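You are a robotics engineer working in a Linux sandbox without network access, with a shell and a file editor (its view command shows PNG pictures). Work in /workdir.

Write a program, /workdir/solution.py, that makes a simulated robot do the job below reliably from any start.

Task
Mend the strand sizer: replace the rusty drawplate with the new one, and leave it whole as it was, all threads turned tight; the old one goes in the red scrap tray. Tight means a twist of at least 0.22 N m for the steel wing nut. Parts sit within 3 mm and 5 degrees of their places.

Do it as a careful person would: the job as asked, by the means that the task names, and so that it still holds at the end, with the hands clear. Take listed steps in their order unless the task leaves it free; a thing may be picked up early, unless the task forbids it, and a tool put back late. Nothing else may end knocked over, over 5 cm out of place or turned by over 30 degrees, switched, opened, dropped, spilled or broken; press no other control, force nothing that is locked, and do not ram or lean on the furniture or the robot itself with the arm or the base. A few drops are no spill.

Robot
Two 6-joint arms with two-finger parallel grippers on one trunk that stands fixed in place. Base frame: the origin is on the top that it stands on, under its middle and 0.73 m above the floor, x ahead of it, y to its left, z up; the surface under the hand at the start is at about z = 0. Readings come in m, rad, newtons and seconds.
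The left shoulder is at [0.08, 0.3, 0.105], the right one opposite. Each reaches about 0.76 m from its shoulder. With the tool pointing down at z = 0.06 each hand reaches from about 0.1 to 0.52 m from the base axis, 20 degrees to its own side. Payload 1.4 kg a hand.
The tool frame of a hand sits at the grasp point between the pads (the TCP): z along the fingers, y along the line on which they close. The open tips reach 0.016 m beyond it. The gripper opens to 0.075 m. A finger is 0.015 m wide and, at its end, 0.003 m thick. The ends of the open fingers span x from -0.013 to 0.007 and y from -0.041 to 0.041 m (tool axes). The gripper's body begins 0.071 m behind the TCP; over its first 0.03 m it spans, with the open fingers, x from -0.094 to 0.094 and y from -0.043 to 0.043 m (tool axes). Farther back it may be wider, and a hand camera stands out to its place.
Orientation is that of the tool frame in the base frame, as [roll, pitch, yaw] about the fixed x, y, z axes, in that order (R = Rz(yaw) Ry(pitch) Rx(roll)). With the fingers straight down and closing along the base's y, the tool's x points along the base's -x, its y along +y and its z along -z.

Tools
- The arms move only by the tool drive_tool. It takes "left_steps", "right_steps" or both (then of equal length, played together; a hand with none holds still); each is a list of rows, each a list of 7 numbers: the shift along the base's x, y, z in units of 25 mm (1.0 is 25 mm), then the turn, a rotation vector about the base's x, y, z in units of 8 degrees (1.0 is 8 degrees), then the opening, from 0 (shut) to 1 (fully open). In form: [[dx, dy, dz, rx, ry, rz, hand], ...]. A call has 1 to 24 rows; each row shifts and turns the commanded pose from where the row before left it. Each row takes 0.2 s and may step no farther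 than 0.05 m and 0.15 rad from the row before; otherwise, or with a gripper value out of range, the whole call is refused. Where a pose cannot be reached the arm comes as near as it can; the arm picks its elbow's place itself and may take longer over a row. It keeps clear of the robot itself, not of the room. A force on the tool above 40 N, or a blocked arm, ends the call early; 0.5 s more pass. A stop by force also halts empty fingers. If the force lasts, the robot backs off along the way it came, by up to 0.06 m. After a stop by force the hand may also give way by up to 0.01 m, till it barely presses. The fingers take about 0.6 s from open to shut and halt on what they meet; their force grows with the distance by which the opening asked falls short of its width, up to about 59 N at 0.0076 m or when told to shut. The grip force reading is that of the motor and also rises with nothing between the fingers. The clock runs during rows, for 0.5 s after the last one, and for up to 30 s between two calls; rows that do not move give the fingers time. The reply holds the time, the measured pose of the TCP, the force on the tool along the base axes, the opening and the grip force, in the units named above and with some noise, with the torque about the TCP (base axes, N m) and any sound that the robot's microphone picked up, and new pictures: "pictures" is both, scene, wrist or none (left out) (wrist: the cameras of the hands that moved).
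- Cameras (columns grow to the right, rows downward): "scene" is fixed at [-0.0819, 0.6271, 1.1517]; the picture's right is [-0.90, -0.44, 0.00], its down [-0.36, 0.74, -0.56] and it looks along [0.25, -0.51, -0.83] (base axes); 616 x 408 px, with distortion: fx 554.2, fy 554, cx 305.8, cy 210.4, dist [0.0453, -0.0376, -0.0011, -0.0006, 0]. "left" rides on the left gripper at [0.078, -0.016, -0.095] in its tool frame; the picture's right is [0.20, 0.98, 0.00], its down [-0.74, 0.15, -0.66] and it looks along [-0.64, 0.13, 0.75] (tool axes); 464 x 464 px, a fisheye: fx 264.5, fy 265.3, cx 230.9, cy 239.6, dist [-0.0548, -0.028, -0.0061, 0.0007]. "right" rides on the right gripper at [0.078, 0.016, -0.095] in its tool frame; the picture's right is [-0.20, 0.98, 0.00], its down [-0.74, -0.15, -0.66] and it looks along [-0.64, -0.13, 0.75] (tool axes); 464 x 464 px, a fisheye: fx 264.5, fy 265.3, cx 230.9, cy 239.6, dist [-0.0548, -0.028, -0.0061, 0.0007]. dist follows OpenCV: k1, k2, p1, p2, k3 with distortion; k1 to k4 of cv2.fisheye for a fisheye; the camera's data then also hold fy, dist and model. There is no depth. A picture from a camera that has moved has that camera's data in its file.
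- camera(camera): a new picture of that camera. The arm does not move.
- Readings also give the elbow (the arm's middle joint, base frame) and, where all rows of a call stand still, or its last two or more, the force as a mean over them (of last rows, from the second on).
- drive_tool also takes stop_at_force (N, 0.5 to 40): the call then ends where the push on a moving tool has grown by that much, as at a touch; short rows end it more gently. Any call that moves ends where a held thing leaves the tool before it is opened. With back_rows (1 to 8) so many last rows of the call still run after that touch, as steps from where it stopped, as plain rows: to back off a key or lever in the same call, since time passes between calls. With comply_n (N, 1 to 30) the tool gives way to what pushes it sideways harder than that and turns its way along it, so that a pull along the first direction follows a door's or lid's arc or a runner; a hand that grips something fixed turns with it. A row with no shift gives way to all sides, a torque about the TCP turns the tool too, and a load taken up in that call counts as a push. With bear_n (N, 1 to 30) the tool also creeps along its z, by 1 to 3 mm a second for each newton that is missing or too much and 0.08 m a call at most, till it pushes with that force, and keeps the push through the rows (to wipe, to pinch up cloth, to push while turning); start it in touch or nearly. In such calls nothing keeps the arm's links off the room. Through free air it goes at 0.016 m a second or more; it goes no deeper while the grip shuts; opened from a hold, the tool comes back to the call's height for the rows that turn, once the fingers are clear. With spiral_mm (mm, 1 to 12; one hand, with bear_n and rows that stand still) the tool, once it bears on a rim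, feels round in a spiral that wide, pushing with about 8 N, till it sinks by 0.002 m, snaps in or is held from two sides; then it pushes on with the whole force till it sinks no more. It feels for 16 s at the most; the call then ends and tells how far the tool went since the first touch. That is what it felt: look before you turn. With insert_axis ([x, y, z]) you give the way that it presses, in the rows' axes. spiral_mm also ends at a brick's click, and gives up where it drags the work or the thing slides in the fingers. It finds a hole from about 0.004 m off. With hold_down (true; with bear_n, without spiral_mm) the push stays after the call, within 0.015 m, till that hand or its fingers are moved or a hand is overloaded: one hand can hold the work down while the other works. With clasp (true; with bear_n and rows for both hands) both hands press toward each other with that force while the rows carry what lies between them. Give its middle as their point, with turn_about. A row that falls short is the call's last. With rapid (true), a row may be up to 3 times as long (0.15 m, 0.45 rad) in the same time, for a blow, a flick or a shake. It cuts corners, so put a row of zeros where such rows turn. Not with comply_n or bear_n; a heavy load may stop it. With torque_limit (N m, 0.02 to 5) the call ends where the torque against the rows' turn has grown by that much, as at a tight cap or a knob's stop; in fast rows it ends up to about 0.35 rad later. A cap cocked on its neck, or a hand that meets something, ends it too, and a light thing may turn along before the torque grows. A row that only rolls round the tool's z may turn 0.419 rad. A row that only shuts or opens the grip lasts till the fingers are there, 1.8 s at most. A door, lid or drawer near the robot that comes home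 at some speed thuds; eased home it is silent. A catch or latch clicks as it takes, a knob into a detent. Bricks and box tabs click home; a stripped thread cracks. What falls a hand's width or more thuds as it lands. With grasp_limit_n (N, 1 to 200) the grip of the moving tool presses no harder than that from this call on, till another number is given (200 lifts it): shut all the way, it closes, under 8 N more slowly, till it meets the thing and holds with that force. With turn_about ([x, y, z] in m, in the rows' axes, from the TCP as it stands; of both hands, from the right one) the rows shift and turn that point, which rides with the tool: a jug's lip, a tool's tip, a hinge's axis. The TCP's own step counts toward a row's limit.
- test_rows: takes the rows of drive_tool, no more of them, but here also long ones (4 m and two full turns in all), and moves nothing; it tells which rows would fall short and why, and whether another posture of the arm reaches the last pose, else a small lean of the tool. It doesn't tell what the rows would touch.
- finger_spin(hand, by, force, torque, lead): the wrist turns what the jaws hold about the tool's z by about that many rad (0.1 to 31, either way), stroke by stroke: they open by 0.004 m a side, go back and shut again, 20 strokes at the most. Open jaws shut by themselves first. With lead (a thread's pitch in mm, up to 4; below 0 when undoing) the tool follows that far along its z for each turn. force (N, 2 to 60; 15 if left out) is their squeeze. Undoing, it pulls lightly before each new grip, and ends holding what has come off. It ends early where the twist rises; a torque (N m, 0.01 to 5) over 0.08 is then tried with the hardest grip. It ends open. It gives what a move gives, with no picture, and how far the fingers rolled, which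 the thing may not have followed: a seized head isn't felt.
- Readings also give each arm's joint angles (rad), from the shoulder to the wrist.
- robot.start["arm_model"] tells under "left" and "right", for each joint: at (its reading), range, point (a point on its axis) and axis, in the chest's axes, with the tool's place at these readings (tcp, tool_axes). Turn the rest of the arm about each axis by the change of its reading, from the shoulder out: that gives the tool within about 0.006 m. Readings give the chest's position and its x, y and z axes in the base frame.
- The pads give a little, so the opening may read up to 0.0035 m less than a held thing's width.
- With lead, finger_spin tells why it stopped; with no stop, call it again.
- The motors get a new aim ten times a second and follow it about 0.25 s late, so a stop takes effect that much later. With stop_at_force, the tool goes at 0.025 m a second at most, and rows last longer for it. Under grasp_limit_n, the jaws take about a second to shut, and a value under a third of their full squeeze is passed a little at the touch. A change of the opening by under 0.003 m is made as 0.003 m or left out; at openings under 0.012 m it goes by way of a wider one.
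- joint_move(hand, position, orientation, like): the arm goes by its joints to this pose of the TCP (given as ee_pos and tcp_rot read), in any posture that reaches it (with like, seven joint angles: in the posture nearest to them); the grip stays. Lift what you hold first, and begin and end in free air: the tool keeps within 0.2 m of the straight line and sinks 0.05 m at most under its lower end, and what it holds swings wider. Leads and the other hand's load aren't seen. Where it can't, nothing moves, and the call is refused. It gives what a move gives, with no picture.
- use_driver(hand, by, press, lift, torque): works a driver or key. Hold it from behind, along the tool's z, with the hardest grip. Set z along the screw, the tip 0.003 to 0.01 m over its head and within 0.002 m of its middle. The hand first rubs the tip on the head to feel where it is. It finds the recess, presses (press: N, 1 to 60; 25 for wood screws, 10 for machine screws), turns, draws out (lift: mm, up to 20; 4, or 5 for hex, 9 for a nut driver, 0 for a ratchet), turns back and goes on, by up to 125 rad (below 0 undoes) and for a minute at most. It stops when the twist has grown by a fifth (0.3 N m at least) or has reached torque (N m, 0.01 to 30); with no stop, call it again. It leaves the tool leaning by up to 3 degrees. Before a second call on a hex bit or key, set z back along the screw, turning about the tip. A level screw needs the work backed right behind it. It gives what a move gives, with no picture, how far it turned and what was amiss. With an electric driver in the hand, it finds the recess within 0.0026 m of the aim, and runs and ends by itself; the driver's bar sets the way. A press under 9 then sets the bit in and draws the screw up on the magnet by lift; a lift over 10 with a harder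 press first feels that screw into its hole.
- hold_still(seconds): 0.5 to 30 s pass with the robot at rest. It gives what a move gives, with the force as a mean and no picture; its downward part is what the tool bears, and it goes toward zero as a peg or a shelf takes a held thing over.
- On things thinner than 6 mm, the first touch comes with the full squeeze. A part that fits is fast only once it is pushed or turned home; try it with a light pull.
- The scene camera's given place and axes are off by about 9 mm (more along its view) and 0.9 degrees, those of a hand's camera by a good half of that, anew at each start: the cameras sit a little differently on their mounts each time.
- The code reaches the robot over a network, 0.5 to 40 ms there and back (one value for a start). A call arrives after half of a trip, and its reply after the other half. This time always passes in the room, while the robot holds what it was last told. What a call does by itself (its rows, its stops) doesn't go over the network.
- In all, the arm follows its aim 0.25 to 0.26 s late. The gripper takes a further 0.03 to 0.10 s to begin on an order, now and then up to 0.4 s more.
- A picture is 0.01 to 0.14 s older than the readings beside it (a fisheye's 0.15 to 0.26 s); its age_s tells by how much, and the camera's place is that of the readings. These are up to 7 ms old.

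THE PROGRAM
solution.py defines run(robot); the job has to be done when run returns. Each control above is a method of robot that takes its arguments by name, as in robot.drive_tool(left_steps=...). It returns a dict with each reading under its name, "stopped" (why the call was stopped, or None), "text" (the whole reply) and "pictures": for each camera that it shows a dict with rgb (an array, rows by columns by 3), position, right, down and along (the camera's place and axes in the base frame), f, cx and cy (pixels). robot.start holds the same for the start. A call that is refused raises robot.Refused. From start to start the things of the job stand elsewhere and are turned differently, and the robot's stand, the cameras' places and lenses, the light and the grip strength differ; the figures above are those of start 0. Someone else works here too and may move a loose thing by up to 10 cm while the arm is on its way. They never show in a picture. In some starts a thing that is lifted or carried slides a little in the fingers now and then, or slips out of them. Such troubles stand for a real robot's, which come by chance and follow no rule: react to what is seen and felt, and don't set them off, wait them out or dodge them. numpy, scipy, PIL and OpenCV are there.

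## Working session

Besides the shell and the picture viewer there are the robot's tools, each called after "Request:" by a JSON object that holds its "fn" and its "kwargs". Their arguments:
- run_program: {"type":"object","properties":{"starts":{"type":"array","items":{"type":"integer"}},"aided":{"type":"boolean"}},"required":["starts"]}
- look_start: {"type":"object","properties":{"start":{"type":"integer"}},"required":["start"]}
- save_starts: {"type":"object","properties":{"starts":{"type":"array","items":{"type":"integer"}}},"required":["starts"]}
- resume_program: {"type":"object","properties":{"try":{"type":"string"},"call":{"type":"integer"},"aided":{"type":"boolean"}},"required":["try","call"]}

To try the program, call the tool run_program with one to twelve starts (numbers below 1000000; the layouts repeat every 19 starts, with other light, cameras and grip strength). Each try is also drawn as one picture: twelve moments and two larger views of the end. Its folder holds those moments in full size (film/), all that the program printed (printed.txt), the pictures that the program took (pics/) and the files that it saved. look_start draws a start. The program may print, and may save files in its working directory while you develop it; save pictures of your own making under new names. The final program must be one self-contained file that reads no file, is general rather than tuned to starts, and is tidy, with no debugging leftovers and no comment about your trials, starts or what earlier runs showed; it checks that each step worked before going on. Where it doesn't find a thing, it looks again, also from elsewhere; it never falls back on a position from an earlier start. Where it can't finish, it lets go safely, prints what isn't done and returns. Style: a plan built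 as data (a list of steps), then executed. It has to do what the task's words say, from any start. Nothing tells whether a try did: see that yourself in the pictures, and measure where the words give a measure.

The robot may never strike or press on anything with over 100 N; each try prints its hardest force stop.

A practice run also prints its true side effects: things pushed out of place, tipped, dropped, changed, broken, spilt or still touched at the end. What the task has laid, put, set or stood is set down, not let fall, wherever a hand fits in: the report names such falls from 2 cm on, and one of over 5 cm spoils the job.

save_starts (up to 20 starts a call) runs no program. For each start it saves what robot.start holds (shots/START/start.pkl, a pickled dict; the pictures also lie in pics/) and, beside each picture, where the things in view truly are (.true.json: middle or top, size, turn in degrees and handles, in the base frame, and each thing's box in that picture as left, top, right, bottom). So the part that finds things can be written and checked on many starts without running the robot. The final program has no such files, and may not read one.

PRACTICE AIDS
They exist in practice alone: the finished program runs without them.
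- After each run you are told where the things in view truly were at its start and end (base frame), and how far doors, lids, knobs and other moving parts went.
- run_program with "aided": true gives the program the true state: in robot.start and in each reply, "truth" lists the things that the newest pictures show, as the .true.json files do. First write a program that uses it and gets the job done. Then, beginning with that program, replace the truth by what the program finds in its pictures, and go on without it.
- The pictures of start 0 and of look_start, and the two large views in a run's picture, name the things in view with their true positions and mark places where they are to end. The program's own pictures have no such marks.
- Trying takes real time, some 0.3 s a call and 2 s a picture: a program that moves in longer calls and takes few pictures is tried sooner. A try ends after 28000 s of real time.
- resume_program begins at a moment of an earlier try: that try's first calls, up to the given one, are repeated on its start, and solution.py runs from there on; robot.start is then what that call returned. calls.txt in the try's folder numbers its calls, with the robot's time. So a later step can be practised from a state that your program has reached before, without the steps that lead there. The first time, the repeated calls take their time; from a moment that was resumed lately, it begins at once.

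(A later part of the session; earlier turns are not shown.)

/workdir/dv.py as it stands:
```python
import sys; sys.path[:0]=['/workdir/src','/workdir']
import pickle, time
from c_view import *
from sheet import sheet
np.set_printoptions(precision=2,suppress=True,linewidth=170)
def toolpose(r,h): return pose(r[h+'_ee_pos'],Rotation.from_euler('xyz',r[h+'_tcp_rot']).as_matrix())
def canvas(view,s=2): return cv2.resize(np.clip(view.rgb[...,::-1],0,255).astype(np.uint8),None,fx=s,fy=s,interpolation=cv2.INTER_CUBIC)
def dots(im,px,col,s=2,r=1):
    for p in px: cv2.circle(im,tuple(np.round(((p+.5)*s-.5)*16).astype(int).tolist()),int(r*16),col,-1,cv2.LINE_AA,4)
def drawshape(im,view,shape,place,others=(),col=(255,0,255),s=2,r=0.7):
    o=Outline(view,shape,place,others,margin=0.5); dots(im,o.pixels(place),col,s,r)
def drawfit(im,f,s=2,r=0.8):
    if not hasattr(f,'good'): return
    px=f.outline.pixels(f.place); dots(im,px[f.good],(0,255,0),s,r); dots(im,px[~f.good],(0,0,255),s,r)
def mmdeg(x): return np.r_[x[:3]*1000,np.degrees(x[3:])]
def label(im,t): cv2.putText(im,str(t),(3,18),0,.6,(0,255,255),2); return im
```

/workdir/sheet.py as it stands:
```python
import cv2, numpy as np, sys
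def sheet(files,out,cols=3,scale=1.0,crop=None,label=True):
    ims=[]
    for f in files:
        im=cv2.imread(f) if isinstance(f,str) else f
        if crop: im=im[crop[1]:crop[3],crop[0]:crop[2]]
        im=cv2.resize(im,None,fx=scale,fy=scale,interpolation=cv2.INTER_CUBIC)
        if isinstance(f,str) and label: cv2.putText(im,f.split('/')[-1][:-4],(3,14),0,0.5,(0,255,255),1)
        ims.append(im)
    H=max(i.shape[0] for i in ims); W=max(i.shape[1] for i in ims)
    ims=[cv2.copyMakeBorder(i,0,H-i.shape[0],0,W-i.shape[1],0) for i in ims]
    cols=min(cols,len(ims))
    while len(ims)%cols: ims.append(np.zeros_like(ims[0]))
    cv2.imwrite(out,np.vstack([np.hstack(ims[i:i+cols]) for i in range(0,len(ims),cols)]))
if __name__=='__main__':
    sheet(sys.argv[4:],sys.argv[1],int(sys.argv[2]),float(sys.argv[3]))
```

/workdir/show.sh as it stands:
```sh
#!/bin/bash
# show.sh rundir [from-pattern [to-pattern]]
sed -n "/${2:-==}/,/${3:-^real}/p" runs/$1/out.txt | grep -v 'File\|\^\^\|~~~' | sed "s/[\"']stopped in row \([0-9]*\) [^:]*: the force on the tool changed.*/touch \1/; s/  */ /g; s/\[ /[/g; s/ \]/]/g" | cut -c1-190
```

```bash
cd /workdir && ./show.sh 036_start175 "== 6" "== 7" | head -38; echo; ./show.sh 036_start170 "== 12 " "== 13" | head -60
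```

```text
== 6 scrap rusty plate call 228 t=387.4 real 940
 choose #228 t=387.4 rusty plate left [0. 15. 50.] w 3/24 makeshift 0.00 lean 0 roll -39
 go #230 t=391.4 tool [-0.25 13.17 105.08] roll -39 lag [-0.4 -1.7 0.1] F [-1.92 1.37 -1.2] Tz 0.01 gap 55.2
 look 232 left tool [0.83 13.03 104.93] located True jump [0.07 -0.22 -0.35 -0. 0.07 0.11]
 settle #233 t=393.5 miss 1.9 tool [-0.96 16.13 103.6] roll -39 lag [-0.4 -0.5 -0.9] F [0.51 -0.59 0.2] Tz 0.03 gap 24.2
 look 235 left tool [-0.26 16.13 79.91] located True jump [0.08 0.15 0.88 0.09 0.03 -0.01]
 settle #236 t=396.2 miss 0.5 tool [-0.09 15.17 73.89] roll -39 lag [-0.8 0.6 1.4] F [-1.93 2.07 0.6] Tz 0.01 gap 24.2
 grip #237 t=397.3 tool [0.41 15.37 73.39] roll -39 lag [-0.3 0.8 0.9] F [-0.81 0.59 0.3] Tz -0.07 gap 2.0
 look 238 left tool [0.37 15.38 72.68] located True jump [-0.04 0.02 -0.71 0.05 0.04 0.06]
 felt (0, [36]) held [-15.47 -0.34 49.05] change [0. 0. 0. 0. 0. 0.] at [-0.07 0.06 23.58 0.05 0.04 0.06]
 look 240 left tool [0.49 14.29 137.19] located True jump [0.83 -0.18 -0.09 -0.05 -0.15 0.03]
 felt (40, [84, 84, 85, 38, 35]) held [-15.47 -0.34 49.05] change [0. 0. 0. 0. 0. 0.] at [0.19 -1.15 88.12 -0.08 -0.12 0.03]
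 truth [('drawplate', 0, -1, 116, -90.0, 0)]
 lift #240 t=401.1 tool [0.49 14.29 137.19] roll -39 lag [-1.1 0. -0.6] F [-0.11 0.7 -1.8] Tz 0.00 gap 2.0
 go #241 t=404.4 tool [-45.33 16.41 138.24] roll -34 lag [-0.6 1. -1.] F [1.64 -2.88 -0.6] Tz -0.02 gap 2.0
 look 242 left tool [-44.82 16.8 137.92] located True jump [0.51 0.4 -0.33 0.09 0. -0.04]
 felt (34, [82, 83, 84, 39, 28]) held [-15.47 -0.34 49.05] change [0. 0. 0. 0. 0. 0.] at [-45.16 1.38 88.85 -0.06 -0.13 -0.12]
 truth [('drawplate', -46, 1, 117, -90.0, 0)]
 go #245 t=412.5 tool [-7.2 275.6 92.51] roll -86 lag [-2.9 0.3 1.1] F [0.29 0.8 0.] Tz 0.03 gap 2.0
 look 246 left tool [-7.2 275.6 92.51] located False jump [0. 0. 0. 0. 0. 0.]
 felt (39, [86, 84, 79, 44, 48]) held [-15.47 -0.34 49.05] change [0. 0. 0. 0. 0. 0.] at [-7.65 260.21 43.43 -0.01 0.17 0.41]
 truth [('drawplate', -7, 259, 72, -90.0, 1)]
 follow #246 t=412.5 scrap tray True [19.58 262.6 -1.89 0. 0. 0.02]
 settle #248 t=416.5 miss 1.5 tool [-3.63 279.36 80.89] roll -88 lag [-0.9 -0.2 -0.3] F [0.22 -1.3 -0.8] Tz -0.02 gap 2.0
 ! 250 [touch 5
 lower #250 t=419.6 above 1.1 tool [-3.72 278.19 52.35] roll -88 lag [0. 0. 0.] F [-0.9 0.29 -0.1] Tz 0.01 gap 2.0
 look 255 left tool [15.86 277.57 84.68] located False jump [-0. 0. -0. -0. -0. -0.]
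 truth [('drawplate', -3, 262, 32, -90.0, 0)]
 follow #255 t=429.6 rusty plate False [-2.63 262.97 4.72 -0.01 90. 0.01]
Trouble: the rusty plate is not where it was
 go #259 t=434.5 tool [32.55 245.96 160.31] roll -57 lag [-0.6 1.2 0.3] F [-1.81 0.48 -1.2] Tz -0.04 gap 75.0
 look 260 left tool [32.21 245.34 160.46] located True jump [-0.34 -0.62 0.15 -0.14 0.05 -0.09]
 go #261 t=437.0 tool [44.99 260.64 160.44] roll -0 lag [0.1 -0.4 0.5] F [-0.31 1. -0.6] Tz -0.03 gap 75.0
 look 262 left tool [44.36 259.66 160.34] located True jump [-0.63 -0.97 -0.1 -0.09 0.13 -0.23]
 go #263 t=439.4 tool [37.54 277.96 160.17] roll 56 lag [0.2 -1.4 0.2] F [-1.4 0.28 -0.7] Tz -0.01 gap 75.0
 look 264 left tool [37.54 277.96 160.17] located False jump [0. -0. 0. 0. 0. 0.]
 oddities #264 t=439.4 view 260 793@[-2. 250. 2.]
 oddities #264 t=439.4 view 262 1404@[1. 266. 2.]

== 12 screw_on right wing nut call 456 t=671.8 real 1726
 choose #456 t=671.8 right wing nut right [0. 0. 19.5] w 19/40 makeshift 0.00 lean 0 roll 33
 go #458 t=677.8 tool [-19.21 369.55 165.15] roll 2 lag [0.4 -1.6 -0.6] F [0.3 -0. 0.3] Tz 0.06 gap 64.2
 go #460 t=682.2 tool [110.63 -87.28 45.04] roll 33 lag [0.2 2.8 -3.4] F [-1.1 -0.29 0.4] Tz 0.03 gap 42.2
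 look 462 right tool [110.1 -87.25 44.81] located True jump [-0.23 -0.17 0.08 0. 0.02 0.04]
 follow #462 t=682.9 right wing nut True [110.11 -90.66 0. -0. -0. 60.53]
 settle #465 t=685.8 miss 1.6 tool [109.7 -91.82 47.36] roll 33 lag [0.8 1.2 -4.] F [0.9 0.49 0.8] Tz -0.01 gap 39.1
 look 467 right tool [110.84 -90.36 22.66] located True jump [0.45 -0.7 -0.17 -0.08 -0.06 -0.03]
 follow #467 t=687.4 right wing nut True [110.12 -89.99 0. -0. -0. 60.59]
 settle #468 t=688.8 miss 0.6 tool [110.35 -90.07 19.06] roll 33 lag [1.3 2.1 -2.1] F [-2.01 -0.78 -0.8] Tz -0.01 gap 39.1
 grip #469 t=690.1 tool [110.54 -90.06 18.77] roll 33 lag [1.5 2.1 -2.4] F [-0.1 -0.2 1.6] Tz 0.02 gap 17.9
 look 471 right tool [110.38 -89.79 42.9] located True jump [0.4 0.09 -0.63 0.04 -0.06 0.01]
 felt True held [0.2 0.24 18.77] change [-0.08 -0.12 -0.01 0.01 0.03 -0.45] at [110.04 -89.83 24.13 0. -0.02 60.15]
 truth [(' wing nut', 110, -91, 36, -120.0, 0)]
 lift #471 t=691.7 tool [110.38 -89.79 42.9] roll 33 lag [0.9 2.3 -3.7] F [0.31 1. -1.2] Tz 0.01 gap 17.9
 ! 472 ['stopped in row 3 (right hand): the held thing left the tool; the commanded pose is now the meas']
Trouble: the right wing nut has slipped out of the fingers
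 go #476 t=699.3 tool [127.47 -97.63 179.53] roll -57 lag [0.5 0.2 0.] F [-2.4 -0.28 -1.2] Tz 0.01 gap 30.4
 look 478 right tool [125.64 -96.64 180.59] located True jump [-1.83 0.98 0.46 0.1 0.3 -0.]
 truth [(' wing nut', 110, -90, 12, -119.0, 0)]
 go #480 t=703.8 tool [126.45 -77.52 159.15] roll -0 lag [-1.6 0.6 -0.3] F [-2.32 -1.68 -1.6] Tz 0.02 gap 74.9
 look 481 right tool [127.42 -77.84 160.36] located True jump [0.97 -0.32 1.21 0.08 -0.34 -0.15]
 go #483 t=707.3 tool [112. -66.92 128.82] roll 57 lag [1. 0.5 -0.5] F [-3.61 -1.37 -2.3] Tz -0.01 gap 74.9
 look 484 right tool [112.09 -66.6 129.56] located True jump [0.09 0.31 0.74 0.11 -0.11 0.08]
 oddities #484 t=707.3 view 478 637@[113. -92. 0.] 80@[46. -102. 0.]
 oddities #484 t=707.3 view 481 525@[114. -89. 0.] 200@[207. -154. 0.] 122@[194. -79. 0.]
 oddities #484 t=707.3 view 484 661@[112. -90. 0.] 190@[38. -115. 0.] 148@[207. -151. 0.]
 go #486 t=715.1 tool [129.84 -101.35 179.16] roll -57 lag [1.2 -0.6 -0.3] F [1.41 1.09 0.] Tz 0.03 gap 74.9
 look 487 right tool [128.53 -101.31 178.92] located True jump [-1.31 0.04 -0.24 -0.07 0.25 0.26]
 go #489 t=718.6 tool [128.44 -80.88 170.43] roll -0 lag [-1.2 -0.2 1.] F [0.49 -0.7 0.9] Tz -0.00 gap 74.9
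 look 490 right tool [129.07 -81.1 171.] located True jump [0.64 -0.23 0.58 0.06 -0.17 -0.26]
 go #492 t=722.3 tool [112.42 -70.26 68.47] roll 57 lag [-0.5 -0.6 -0.7] F [1.01 1.09 0.7] Tz 0.00 gap 74.9
 look 493 right tool [112.91 -70.71 69.12] located True jump [0.49 -0.44 0.65 -0.03 -0.11 0.01]
 oddities #493 t=722.3 view 487 559@[113. -93. 0.] 83@[53. -14. 0.] 75@[207. -158. 0.]
 oddities #493 t=722.3 view 490 530@[114. -89. 0.] 107@[193. -78. 0.] 86@[202. -138. 0.]
 oddities #493 t=722.3 view 493 572@[112. -87. 0.] 211@[40. -112. 0.] 133@[49. -53. 0.]
 identify #493 t=722.3 right wing nut near [112.57 -88.89 0.] True merit 1.09 [110.58 -89.7 0.] tilt 0
 choose #493 t=722.3 right wing nut right [0. 0. 19.5] w 19/40 makeshift 0.00 lean 0 roll 36
 go #495 t=733.1 tool [109.41 -89.2 49.52] roll 36 lag [-1.2 0.5 1.3] F [-0.11 -0.7 0.4] Tz 0.01 gap 74.9
 look 497 right tool [109.55 -89.48 49.1] located True jump [0.24 -0.18 -0.2 0. -0.04 0.14]
 follow #497 t=734.0 right wing nut True [111.6 -89.78 0. 0. 0. 63.05]
 settle #498 t=735.1 miss 1.1 tool [112.22 -89.06 47.99] roll 36 lag [-0.7 1.1 0.7] F [-1.21 -0.79 -0.7] Tz -0.02 gap 39.9
 look 500 right tool [112.15 -90.82 21.73] located False jump [0. 0. 0. 0. 0. 0.]
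 follow #500 t=736.7 right wing nut True [111.9 -90.36 0. -0. -0. 62.46]
 settle #501 t=738.4 miss 0.8 tool [112.43 -90.74 19.21] roll 36 lag [0.5 -0.3 0.6] F [1.31 0.89 0.4] Tz 0.02 gap 39.9
 grip #502 t=739.5 tool [112.91 -89.82 19.59] roll 36 lag [1. 0.6 1.] F [-0.39 0.6 -0.2] Tz 0.01 gap 17.9
 look 504 right tool [112.95 -89.59 43.44] located True jump [0.42 -0.1 -0.53 0.01 -0.07 0.05]
 felt True held [1.02 0.88 19.59] change [-0.02 0.18 -0.01 -0.1 -0. -6.76] at [111.78 -90.07 23.84 -0.11 -0.11 55.74]
 truth [(' wing nut', 112, -90, 37, -119.0, 1)]
 lift #504 t=741.1 tool [112.95 -89.59 43.44] roll 36 lag [0.6 1. -0.6] F [-0.01 -0.7 -0.7] Tz 0.03 gap 17.9
 go #506 t=745.9 tool [2.44 -74.9 153.89] roll 90 lag [1.7 -0.3 -0.7] F [-0.51 -1.1 -1.1] Tz -0.00 gap 17.9
 look 507 right tool [2.63 -75.09 154.43] located True jump [0.19 -0.19 0.54 0.1 -0.12 -0.48]
 felt 1 held [0.03 -0.02 19.22] change [1.09 -0.77 0.38 0.47 0.98 5.33] at [2.63 -75.09 135.22 -0.8 1.24 127.45]
 truth [(' wing nut', 4, -76, 148, -52.0, 1)]
 settle #509 t=749.6 miss 0.7 tool [-0.44 -74.1 150.91] roll 89 lag [1. -0.9 -0.7] F [-1.51 -0.79 -1.6] Tz -0.02 gap 17.9
 look 510 right tool [-1.13 -73.93 151.07] located True jump [-0.69 0.17 0.15 0.04 0.06 0.1]
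 felt True held [0.09 -0.08 19.2] change [-0.06 -0.05 0.01 0.06 -0.11 -0.37] at [-1.09 -73.56 131.87 0.12 0.02 127.2]
 truth [(' wing nut', 0, -75, 145, -52.0, 1)]
 settle #513 t=752.5 miss 0.5 tool [-0.03 -73.96 147.99] roll 89 lag [0.4 0.5 0.3] F [-0.6 0.21 -0.8] Tz 0.02 gap 17.9
 lower #514 t=754.0 above -2.0 tool [-0.89 -74.51 138.23] roll 89 lag [-0.4 0.4 0.4] F [1.22 1.69 -0.7] Tz -0.01 gap 17.9
```

```bash
cd /workdir && ls runs/036_start175/v02[4-9]*.jpg runs/036_start178/v02[4-7]*.jpg | tr '\n' ' '; python3 sheet.py tmp/s1.png 3 0.6 runs/036_start178/v0246.jpg runs/036_start178/v0264.jpg runs/036_start178/v0272.jpg runs/036_start175/v025[0-9].jpg runs/036_start175/v0296.jpg
```

```text
runs/036_start175/v0240.jpg runs/036_start175/v0242.jpg runs/036_start175/v0246.jpg runs/036_start175/v0255.jpg runs/036_start175/v0260.jpg runs/036_start175/v0262.jpg runs/036_start175/v0264.jpg runs/036_start175/v0267.jpg runs/036_start175/v0269.jpg runs/036_start175/v0271.jpg runs/036_start175/v0275.jpg runs/036_start175/v0278.jpg runs/036_start175/v0283.jpg runs/036_start175/v0285.jpg runs/036_start175/v0288.jpg runs/036_start175/v0296.jpg runs/036_start178/v0242.jpg runs/036_start178/v0246.jpg runs/036_start178/v0249.jpg runs/036_start178/v0252.jpg runs/036_start178/v0254.jpg runs/036_start178/v0256.jpg runs/036_start178/v0261.jpg runs/036_start178/v0264.jpg runs/036_start178/v0272.jpg runs/036_start178/v0277.jpg runs/036_start178/v0279.jpg 
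```

View /workdir/tmp/s1.png

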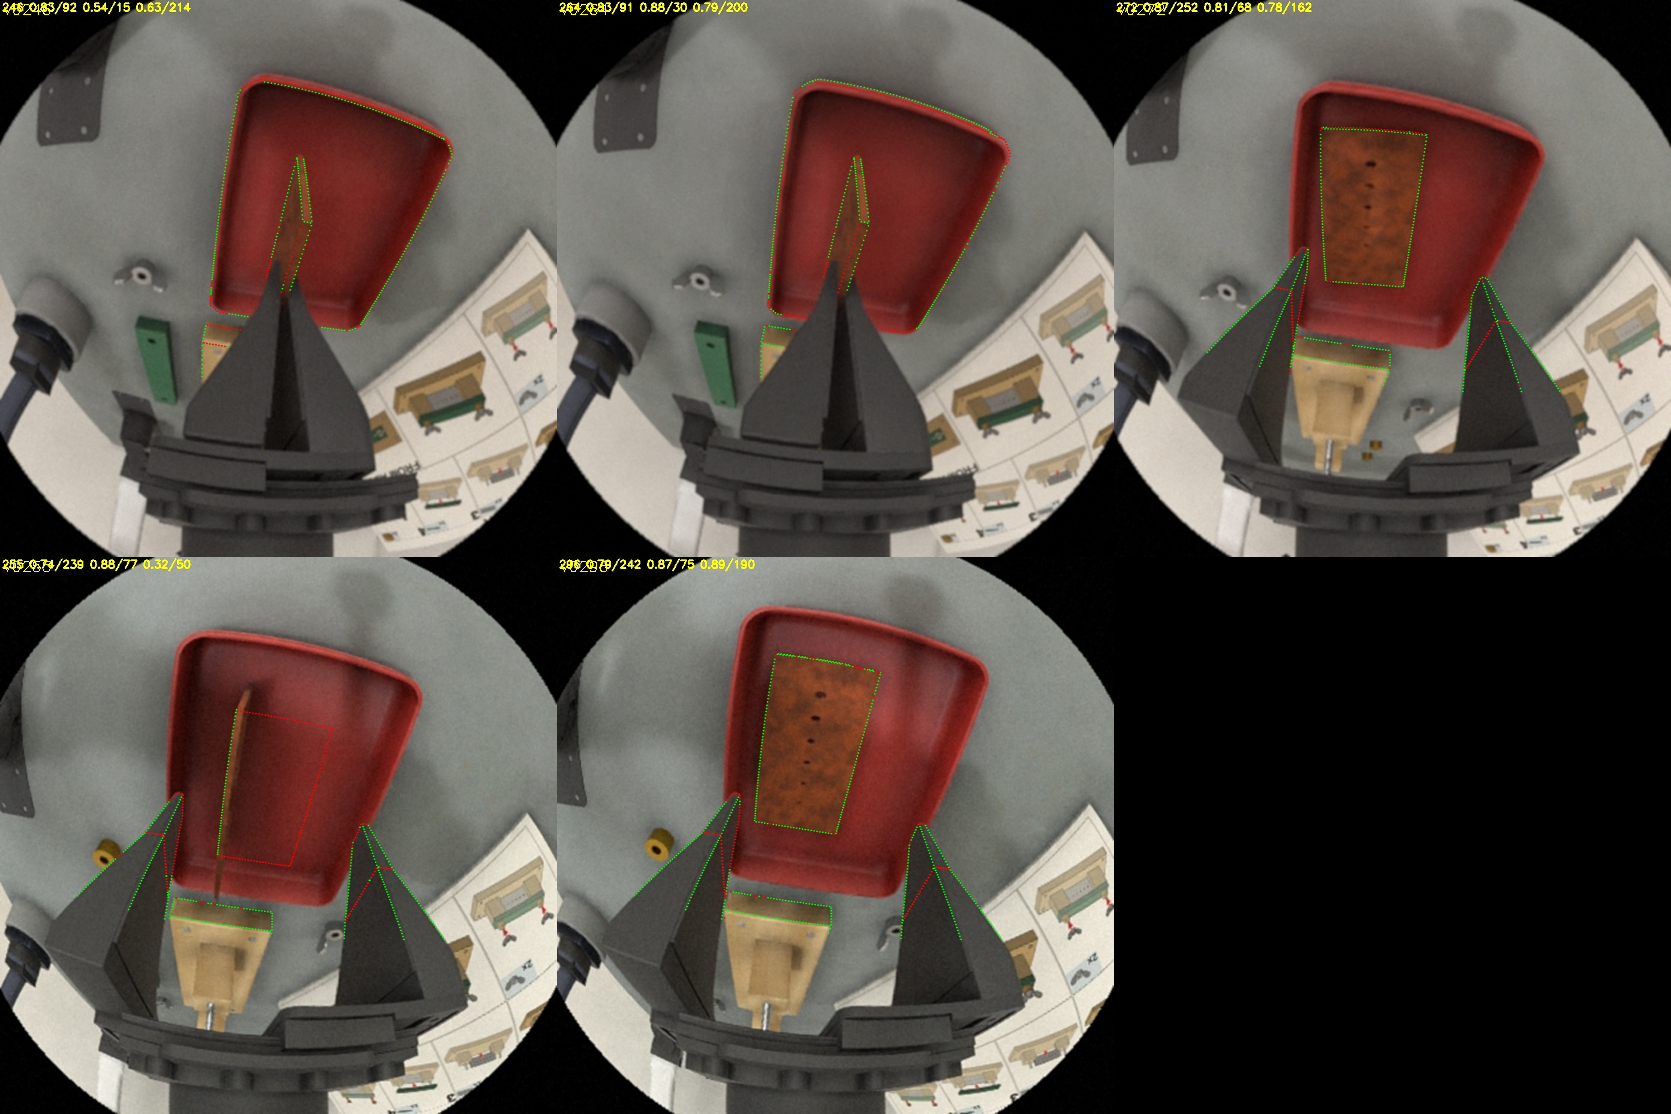

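```bash
cd /workdir && sed -n 110,240p src/c_view.py; cat build.py; awk 'length>120' solution.py | wc -l; awk 'length>130' solution.py | wc -l; wc -l solution.py; grep -n "felt\|located\|DEBUG\|print" solution.py
```

```text
        self.points, self.across, self.colours = points[keep], across[keep], colours[:, keep]
        mirror, black = (self.colours == COLOURS.index(colour) for colour in ("steel", "black"))
        self.step = (TINTS[self.colours[1]] - TINTS[self.colours[0]]) * ~(mirror | black).any(0)[:, None]
        self.rise = black[0] * 1.0 - black[1]
        self.border = self.colours[0] != self.colours[1]

    def pixels(self, place):
        return self.view.project(carry(place, self.points))

    def profile(self, image, pixels, offsets):
        along = self.across[:, ::-1] * [-1, 1]
        line = pixels[:, None] + offsets[:, None] * self.across[:, None]
        return sum(self.view.sample(image, line + t * along[:, None]) for t in (-1.3, 0, 1.3)) / 3

    def evidence(self, pixels, reach):
        """For offsets across each edge point: how much the picture there looks like that edge (0 to 1)."""
        offsets = np.arange(-reach - 2, reach + 2.1, 0.5)
        rgb, tint = (self.profile(image, pixels, offsets) for image in (self.view.smooth, self.view.tint))
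        slope = rgb[:, 6:-2] - rgb[:, 2:-6]
        level = (rgb[:, 8:] + rgb[:, :-8]).mean(2) / 2
        contrast = np.linalg.norm(slope, axis=2) / (level + 30)
        score = contrast / (contrast + 0.25)
        size = np.linalg.norm(self.step, axis=1)
        agree = ((tint[:, 8:] - tint[:, :-8]) * self.step[:, None]).sum(2) / (size[:, None] ** 2 + 1e-6)
        score = np.where(size[:, None] > 0.2, (0.4 + 0.6 * score) * (agree * 1.6).clip(0, 1), 0.8 * score)
        score *= (self.rise[:, None] * slope.sum(2) >= 0) | (size[:, None] > 0.2)
        return offsets[4:-4], score, contrast

    def find(self, pixels, reach):
        """Offset (px) of the picture's edge from each point, and the trust in it."""
        offsets, score, contrast = self.evidence(pixels, reach + 0.5)
        peak = (contrast[:, 1:-1] >= contrast[:, :-2]) & (contrast[:, 1:-1] > contrast[:, 2:])
        merit = peak * score[:, 1:-1] * np.exp(-0.5 * (offsets[1:-1] / (0.8 * reach)) ** 2)
        rows, best = np.arange(len(pixels)), merit.argmax(1) + 1
        before, at, after = (contrast[rows, best + k] for k in (-1, 0, 1))
        fine = (0.25 * (before - after) / np.minimum(before - 2 * at + after, -1e-6)).clip(-0.25, 0.25)
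        trust = np.where(merit.max(1) > 0, ((score[rows, best] - 0.12) / 0.4).clip(0, 1), 0)
        return offsets[best] + fine, trust

    def slopes(self, place):
        """How each point's offset changes with a small motion of the shape in its own frame."""
        here = self.pixels(place)
        return np.column_stack([((self.pixels(place @ motion(d)) - here) * self.across).sum(1)
                                for d in np.eye(6) * 1e-5]) / 1e-5


class Fit:
    """Moves a shape till its edges lie on the picture's. `doubt` is the covariance of its pose (own frame)."""

    def __init__(self, view, shape, place, doubt, others=(), reaches=(8, 5, 3, 2, 1.5)):
        start, stiff = place, np.linalg.inv(doubt)
        self.place, self.info, self.match, self.firm, self.count = place, np.zeros((6, 6)), 0.0, 0.0, 0
        for reach in reaches:
            self.outline = line = Outline(view, shape, place, others, margin=min(reach, 4) + 1)
            if len(line.points) < 8:
                return
            found, trust = line.find(line.pixels(place), reach)
            slopes, astray = line.slopes(place), six_of(inv(start) @ place)
            step = np.zeros(6)
            for scale in np.maximum(reach * np.array([0.7, 0.5, 0.35, 0.25, 0.25]), 0.45):
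                weight = trust / (1 + ((found - slopes @ step) / scale) ** 2) ** 2 / max(1.5, reach) ** 2
                info = slopes.T @ (weight[:, None] * slopes)
                step = np.linalg.solve(info + stiff, slopes.T @ (weight * found) - stiff @ astray)
            place = place @ motion(step)
        self.miss, self.trust = found - slopes @ step, trust
        self.good = (abs(self.miss) < 0.9) & (trust > 0.2)
        self.place, self.info, self.count = place, info, int(self.good.sum())
        self.match = self.good[line.border].mean() if line.border.any() else 0.0
        pull = slopes[line.border, :3] ** 2
        self.firm = (self.good[line.border] @ pull / (pull.sum(0) + 1e-3 * pull.sum() + 1e-9)).min()


def spread(shift, turn):
    return np.diag(np.r_[np.broadcast_to(shift, 3), np.broadcast_to(turn, 3)] ** 2)


def adjoint(frame):
    """Maps a small motion given in `frame` to the same motion given in its parent."""
    turn, out = frame[:3, :3], np.zeros((6, 6))
    out[:3, :3] = out[3:, 3:] = turn
    out[:3, 3:] = np.cross(frame[:3, 3], turn.T).T
    return out


def moved_doubt(frame, doubt):
    return adjoint(frame) @ doubt @ adjoint(frame).T


def likeness(line, places, width=None):
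    """How well an outline lies on the picture at each of many poses; the closer the poses, the finer the test."""
    view = line.view
    pixels = view.project(np.einsum("nij,mj->nmi", places[:, :3, :3], line.points) + places[:, None, :3, 3])
    width = width or np.clip(0.5 * (pixels * line.across).sum(2).std(0).mean(), 1.5, 9)
    out, back = pixels + width * line.across, pixels - width * line.across
    size = (line.step ** 2).sum(1)
    tinted = size > 0.04
    score = np.zeros(pixels.shape[:2])
    if tinted.any():
        change = view.sample(view.tint, out[:, tinted]) - view.sample(view.tint, back[:, tinted])
        score[:, tinted] = (1.4 * (change * line.step[tinted]).sum(2) / size[tinted]).clip(0, 1)
    if not tinted.all():
        a, b = (view.sample(view.smooth, side[:, ~tinted]).mean(2) for side in (out, back))
        change = (a - b) / ((a + b) / 2 + 30)
        change = np.where(line.rise[~tinted] != 0, change * line.rise[~tinted], 0.6 * abs(change)).clip(0)
        score[:, ~tinted] = change / (change + 0.15)
    return score.mean(1)


def search(sights, shape, doubt, rounds=5, tries=900):
    """A rough correction of a pose with a wide doubt: random ones are drawn ever closer round the best of the last draw.

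    A sight is a view, the shape's pose in the frame of its camera, and the other things in that frame.
    """
    chance = np.random.default_rng(0)
    stiff, mean, scatter = np.linalg.inv(doubt), np.zeros(6), doubt
    for _ in range(rounds):
        lines = [(Outline(view, shape, place @ motion(mean), others, most=400), place) for view, place, others in sights]
        lines = [(line, place) for line, place in lines if len(line.points) >= 8]
        if not lines:
            break
        for _ in range(2):
            sixes = mean + chance.standard_normal((tries, 6)) @ np.linalg.cholesky(scatter).T
            moves = np.tile(np.eye(4), (tries, 1, 1))
            moves[:, :3, 3], moves[:, :3, :3] = sixes[:, :3], rot(sixes[:, 3:])
            score = np.mean([likeness(line, place @ moves) for line, place in lines], axis=0)
            best = sixes[np.argsort(0.002 * ((sixes @ stiff) * sixes).sum(1) - score)[:tries // 25]]
            mean, scatter = best[:tries // 75].mean(0), 1.3 * np.cov(best.T) + 1e-4 * doubt
    return motion(mean)
"""concatenate src/*.py into solution.py"""
import glob,sys
HEAD=open('src/head.txt').read()
parts=[]
for f in sorted(glob.glob('src/[a-z]_*.py')):
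    parts.append(''.join(l for l in open(f) if not l.rstrip().endswith('# dev')).strip('\n')+'\n')
open(sys.argv[1] if len(sys.argv)>1 else 'solution.py','w').write(HEAD+'\n'+'\n\n'.join(parts))
37
9
2072 solution.py
1028:            view.located = fit.match > 0.6 and fit.count > 80
1029:            if view.located:
1032:            if view.located or len(fit.outline.points) < 100:
1044:            view.felt = fit is not None and (slid or np.linalg.norm((fit.place - seen)[:3, 3]) < 1.6 * MM)
1045:            if view.felt:
2035:                print(f"Trouble: {trouble}")
2070:            print("Not done:", "; ".join(f"{step} {name or ''}".replace("_", " ").strip() for step, name in PLAN[index:]))
2072:    print("The sizer is mended, and the rusty plate lies in the scrap tray.")
```

```bash
cd /workdir && grep -n "\.miss\b\|\.trust\|\.good" src/*.py dv.py dev.py | cut -c1-140; for f in src/*.py; do awk -v f=$f 'length>120 && !/# dev$/ {print f":"NR": "$0}' $f; done
```

```text
src/c_view.py:174:        self.miss, self.trust = found - slopes @ step, trust
src/c_view.py:175:        self.good = (abs(self.miss) < 0.9) & (trust > 0.2)
src/c_view.py:176:        self.place, self.info, self.count = place, info, int(self.good.sum())
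src/c_view.py:177:        self.match = self.good[line.border].mean() if line.border.any() else 0.0
src/c_view.py:179:        self.firm = (self.good[line.border] @ pull / (pull.sum(0) + 1e-3 * pull.sum() + 1e-9)).min()
dv.py:14:    px=f.outline.pixels(f.place); dots(im,px[f.good],(0,255,0),s,r); dots(im,px[~f.good],(0,0,255),s,r)
src/b_solids.py:49:         return (np.maximum.reduceat(points @ self.planes[:, :3].T + self.planes[:, 3], self.starts, axis=1) < -depth).any(1)
src/c_view.py:219:     """A rough correction of a pose with a wide doubt: random ones are drawn ever closer round the best of the last draw.
src/c_view.py:226:         lines = [(Outline(view, shape, place @ motion(mean), others, most=400), place) for view, place, others in sights]
src/d_things.py:32: NEW_PLATE_STANDING = Shape((box(both(1.5), both(55), (54.9, 55)), "grey"), (box(both(1.5), both(55), (0, 54.9)), "wood"))
src/d_things.py:43: LEAFLET_BERTH = [(box(both(max(96.5 - 0.36 * z, 55)), both(235 + z / 5), (z, z + 30)), "grey") for z in range(0, 270, 30)]
src/d_things.py:98:         return moved_doubt(pose(self.middle, inv(place)), spread(np.array([shift, shift, rise]), np.array([tip, tip, turn])))
src/d_things.py:149:             for way, pitch, short in product((-1, 1), (0, -15, 15, -30, 30, -40, 40), np.linspace(0, max(deepest, 2), 4)):
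src/d_things.py:151:                 tool = pose(at + z * ((deepest - short) * MM - TIP), np.column_stack([np.cross(way * across, z), way * across, z]))
src/e_arm.py:188:         missed = sum(max(0, 1 - apart(pose([*goal[:2, 3], miss[2, 3]], goal), miss, 0.08) / 0.06) for miss in self.missed)
src/e_arm.py:189:         return lean + 0.3 * max(0, abs(angles[5]) + 0.15 - self.chain.range[5, 1]) + missed if lean < 30 * DEG else np.inf
src/f_bench.py:43:     return Fit(view, shape, seen @ search([(view, seen, others)], shape, doubt) if wide else seen, doubt, others, reaches)
src/f_bench.py:85:         things = [self.sizer, self.tray, self.rack, self.leaflet, *self.parts.values()] if self.sizer.place is not None else []
src/f_bench.py:109:         near = [thing.distance(GRID + EZ * thing.low[0, 2]) < 30 * MM for thing in self.things() if thing.place[2, 3] < 0.01]
src/f_bench.py:242:         fits = (spot(view, shape, thing.colour, 0.6 * thing.size[2], np.sort(thing.size[:2]), others, 0.4) for view in views)
src/f_bench.py:248:         doubt, shape = spread([0.5 * MM, play, 2 * MM], np.array([1.5, 1.3 + 0.4 * play / MM, 1]) * DEG), self.looks(part, seat)
src/f_bench.py:249:         fits = [sighting(view, shape if part.thin else part.shape, seat, doubt, self.things(part), wide) for wide in (False, True)]
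src/f_bench.py:251:                 and (abs(carry(inv(seat) @ fit.found, part.points) - part.points) < (2.7 * MM + 0.7 * play, 2 * MM + 3 * play, 3 * MM)).all()]
src/f_bench.py:257:         fit = best_of((sighting(view, part.shape, part.place @ spin(turn * DEG), doubt, self.things(part)) for turn in turns), part.likeness)
src/f_bench.py:281:         points, depth, colour = self.expected(view, lambda thing: thing.berth if part.colour == "steel" else thing.shape)
src/f_bench.py:313:             heights = np.maximum(heights, (under * (thing.high[:, 2] + thing.place[2, 3])).max(1) * (thing.place[2, 2] > 0.99))
src/f_bench.py:345:                 place = place @ search(sights, part.looks, part.doubt(place, 2 * step, 5 * DEG, 3 * step, 9 * DEG), 7, 600)
src/g_job.py:92:             for back, height in product((0, 0.05, 0.1), np.arange(min(at[2] + 0.045 + size / 2, REST_HEIGHT), 0.2, 0.01)):
src/g_job.py:162:         return self.bench.identify(views, part, [seat @ spin(yaw * DEG) for yaw in range(0, 180 if part.pieces is NUT else 1, 12)])
src/g_job.py:167:         if self.in_seat(part, part.seat, 0.5 * MM) or part is bench.new and self.in_seat(part, bench.rack.place @ RACKED, 6 * MM):
src/g_job.py:171:                         for area, at in bench.oddities(view, part) if area > size * part.size[2] / 8 and self.within_reach(at)]
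src/g_job.py:202:             room, loose = bench.clearance(points + EZ * 2 * MM, part, *rough), np.min([thing.distance(points) for thing in rough], 0)
src/g_job.py:223:         for grasp in part.grasps + ([] if part.mounted else sorted(part.makeshifts(), key=lambda grasp: grasp.makeshift)):
src/g_job.py:245:             crowding = [(0.025 - bench.clearances(points + share * way)).clip(0).mean() for share in np.linspace(0, 1, 5)]
src/g_job.py:247:             outlying = max(0, abs(self.nearest(end).polar(pose(end))[1] - 0.3) - 0.12, 0.09 - carry(inv(bench.robot.place), end)[0])
src/g_job.py:258:         for way, aside, lean, roll in product(self.open_ways(part, place)[:6], (0, -0.3, 0.3), (0, 20, 35), (0, -50, 50, -100, 100)):
src/g_job.py:272:                     arm.drive([arm.aim] * 6 + arm.way(arm.aim, [shifted(arm.tool, way + unit(way) * 0.01)], 4 * MM), bear_n=6)
src/g_job.py:288:         """The poses by which the hand leaves a part. A finger that lies under it goes out level, so as not to lift it."""
src/g_job.py:483:         for wish, berth in (((stance, list(reserved), 0.12), 18 * MM), ((stance, [], 0.24), 10 * MM), ((lying, [], 0.2), 10 * MM)):
src/g_job.py:489:                 tools = [shifted(levelled(tool), EZ * 0.03), shifted(tool, EZ * 0.02), tool, *self.way_out(part, place, tool)]
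src/g_job.py:490:                 if self.bench.clearance(swept(tools, grasp.opening), part) > berth and max(map(arm.strain, tools)) < 0.1 * DEG:
src/g_job.py:505:         """Set the load down on the bench. The bar's place is kept free for it; a place that fails is not tried again."""
src/g_job.py:835:             print("Not done:", "; ".join(f"{step} {name or ''}".replace("_", " ").strip() for step, name in PLAN[index:]))
```

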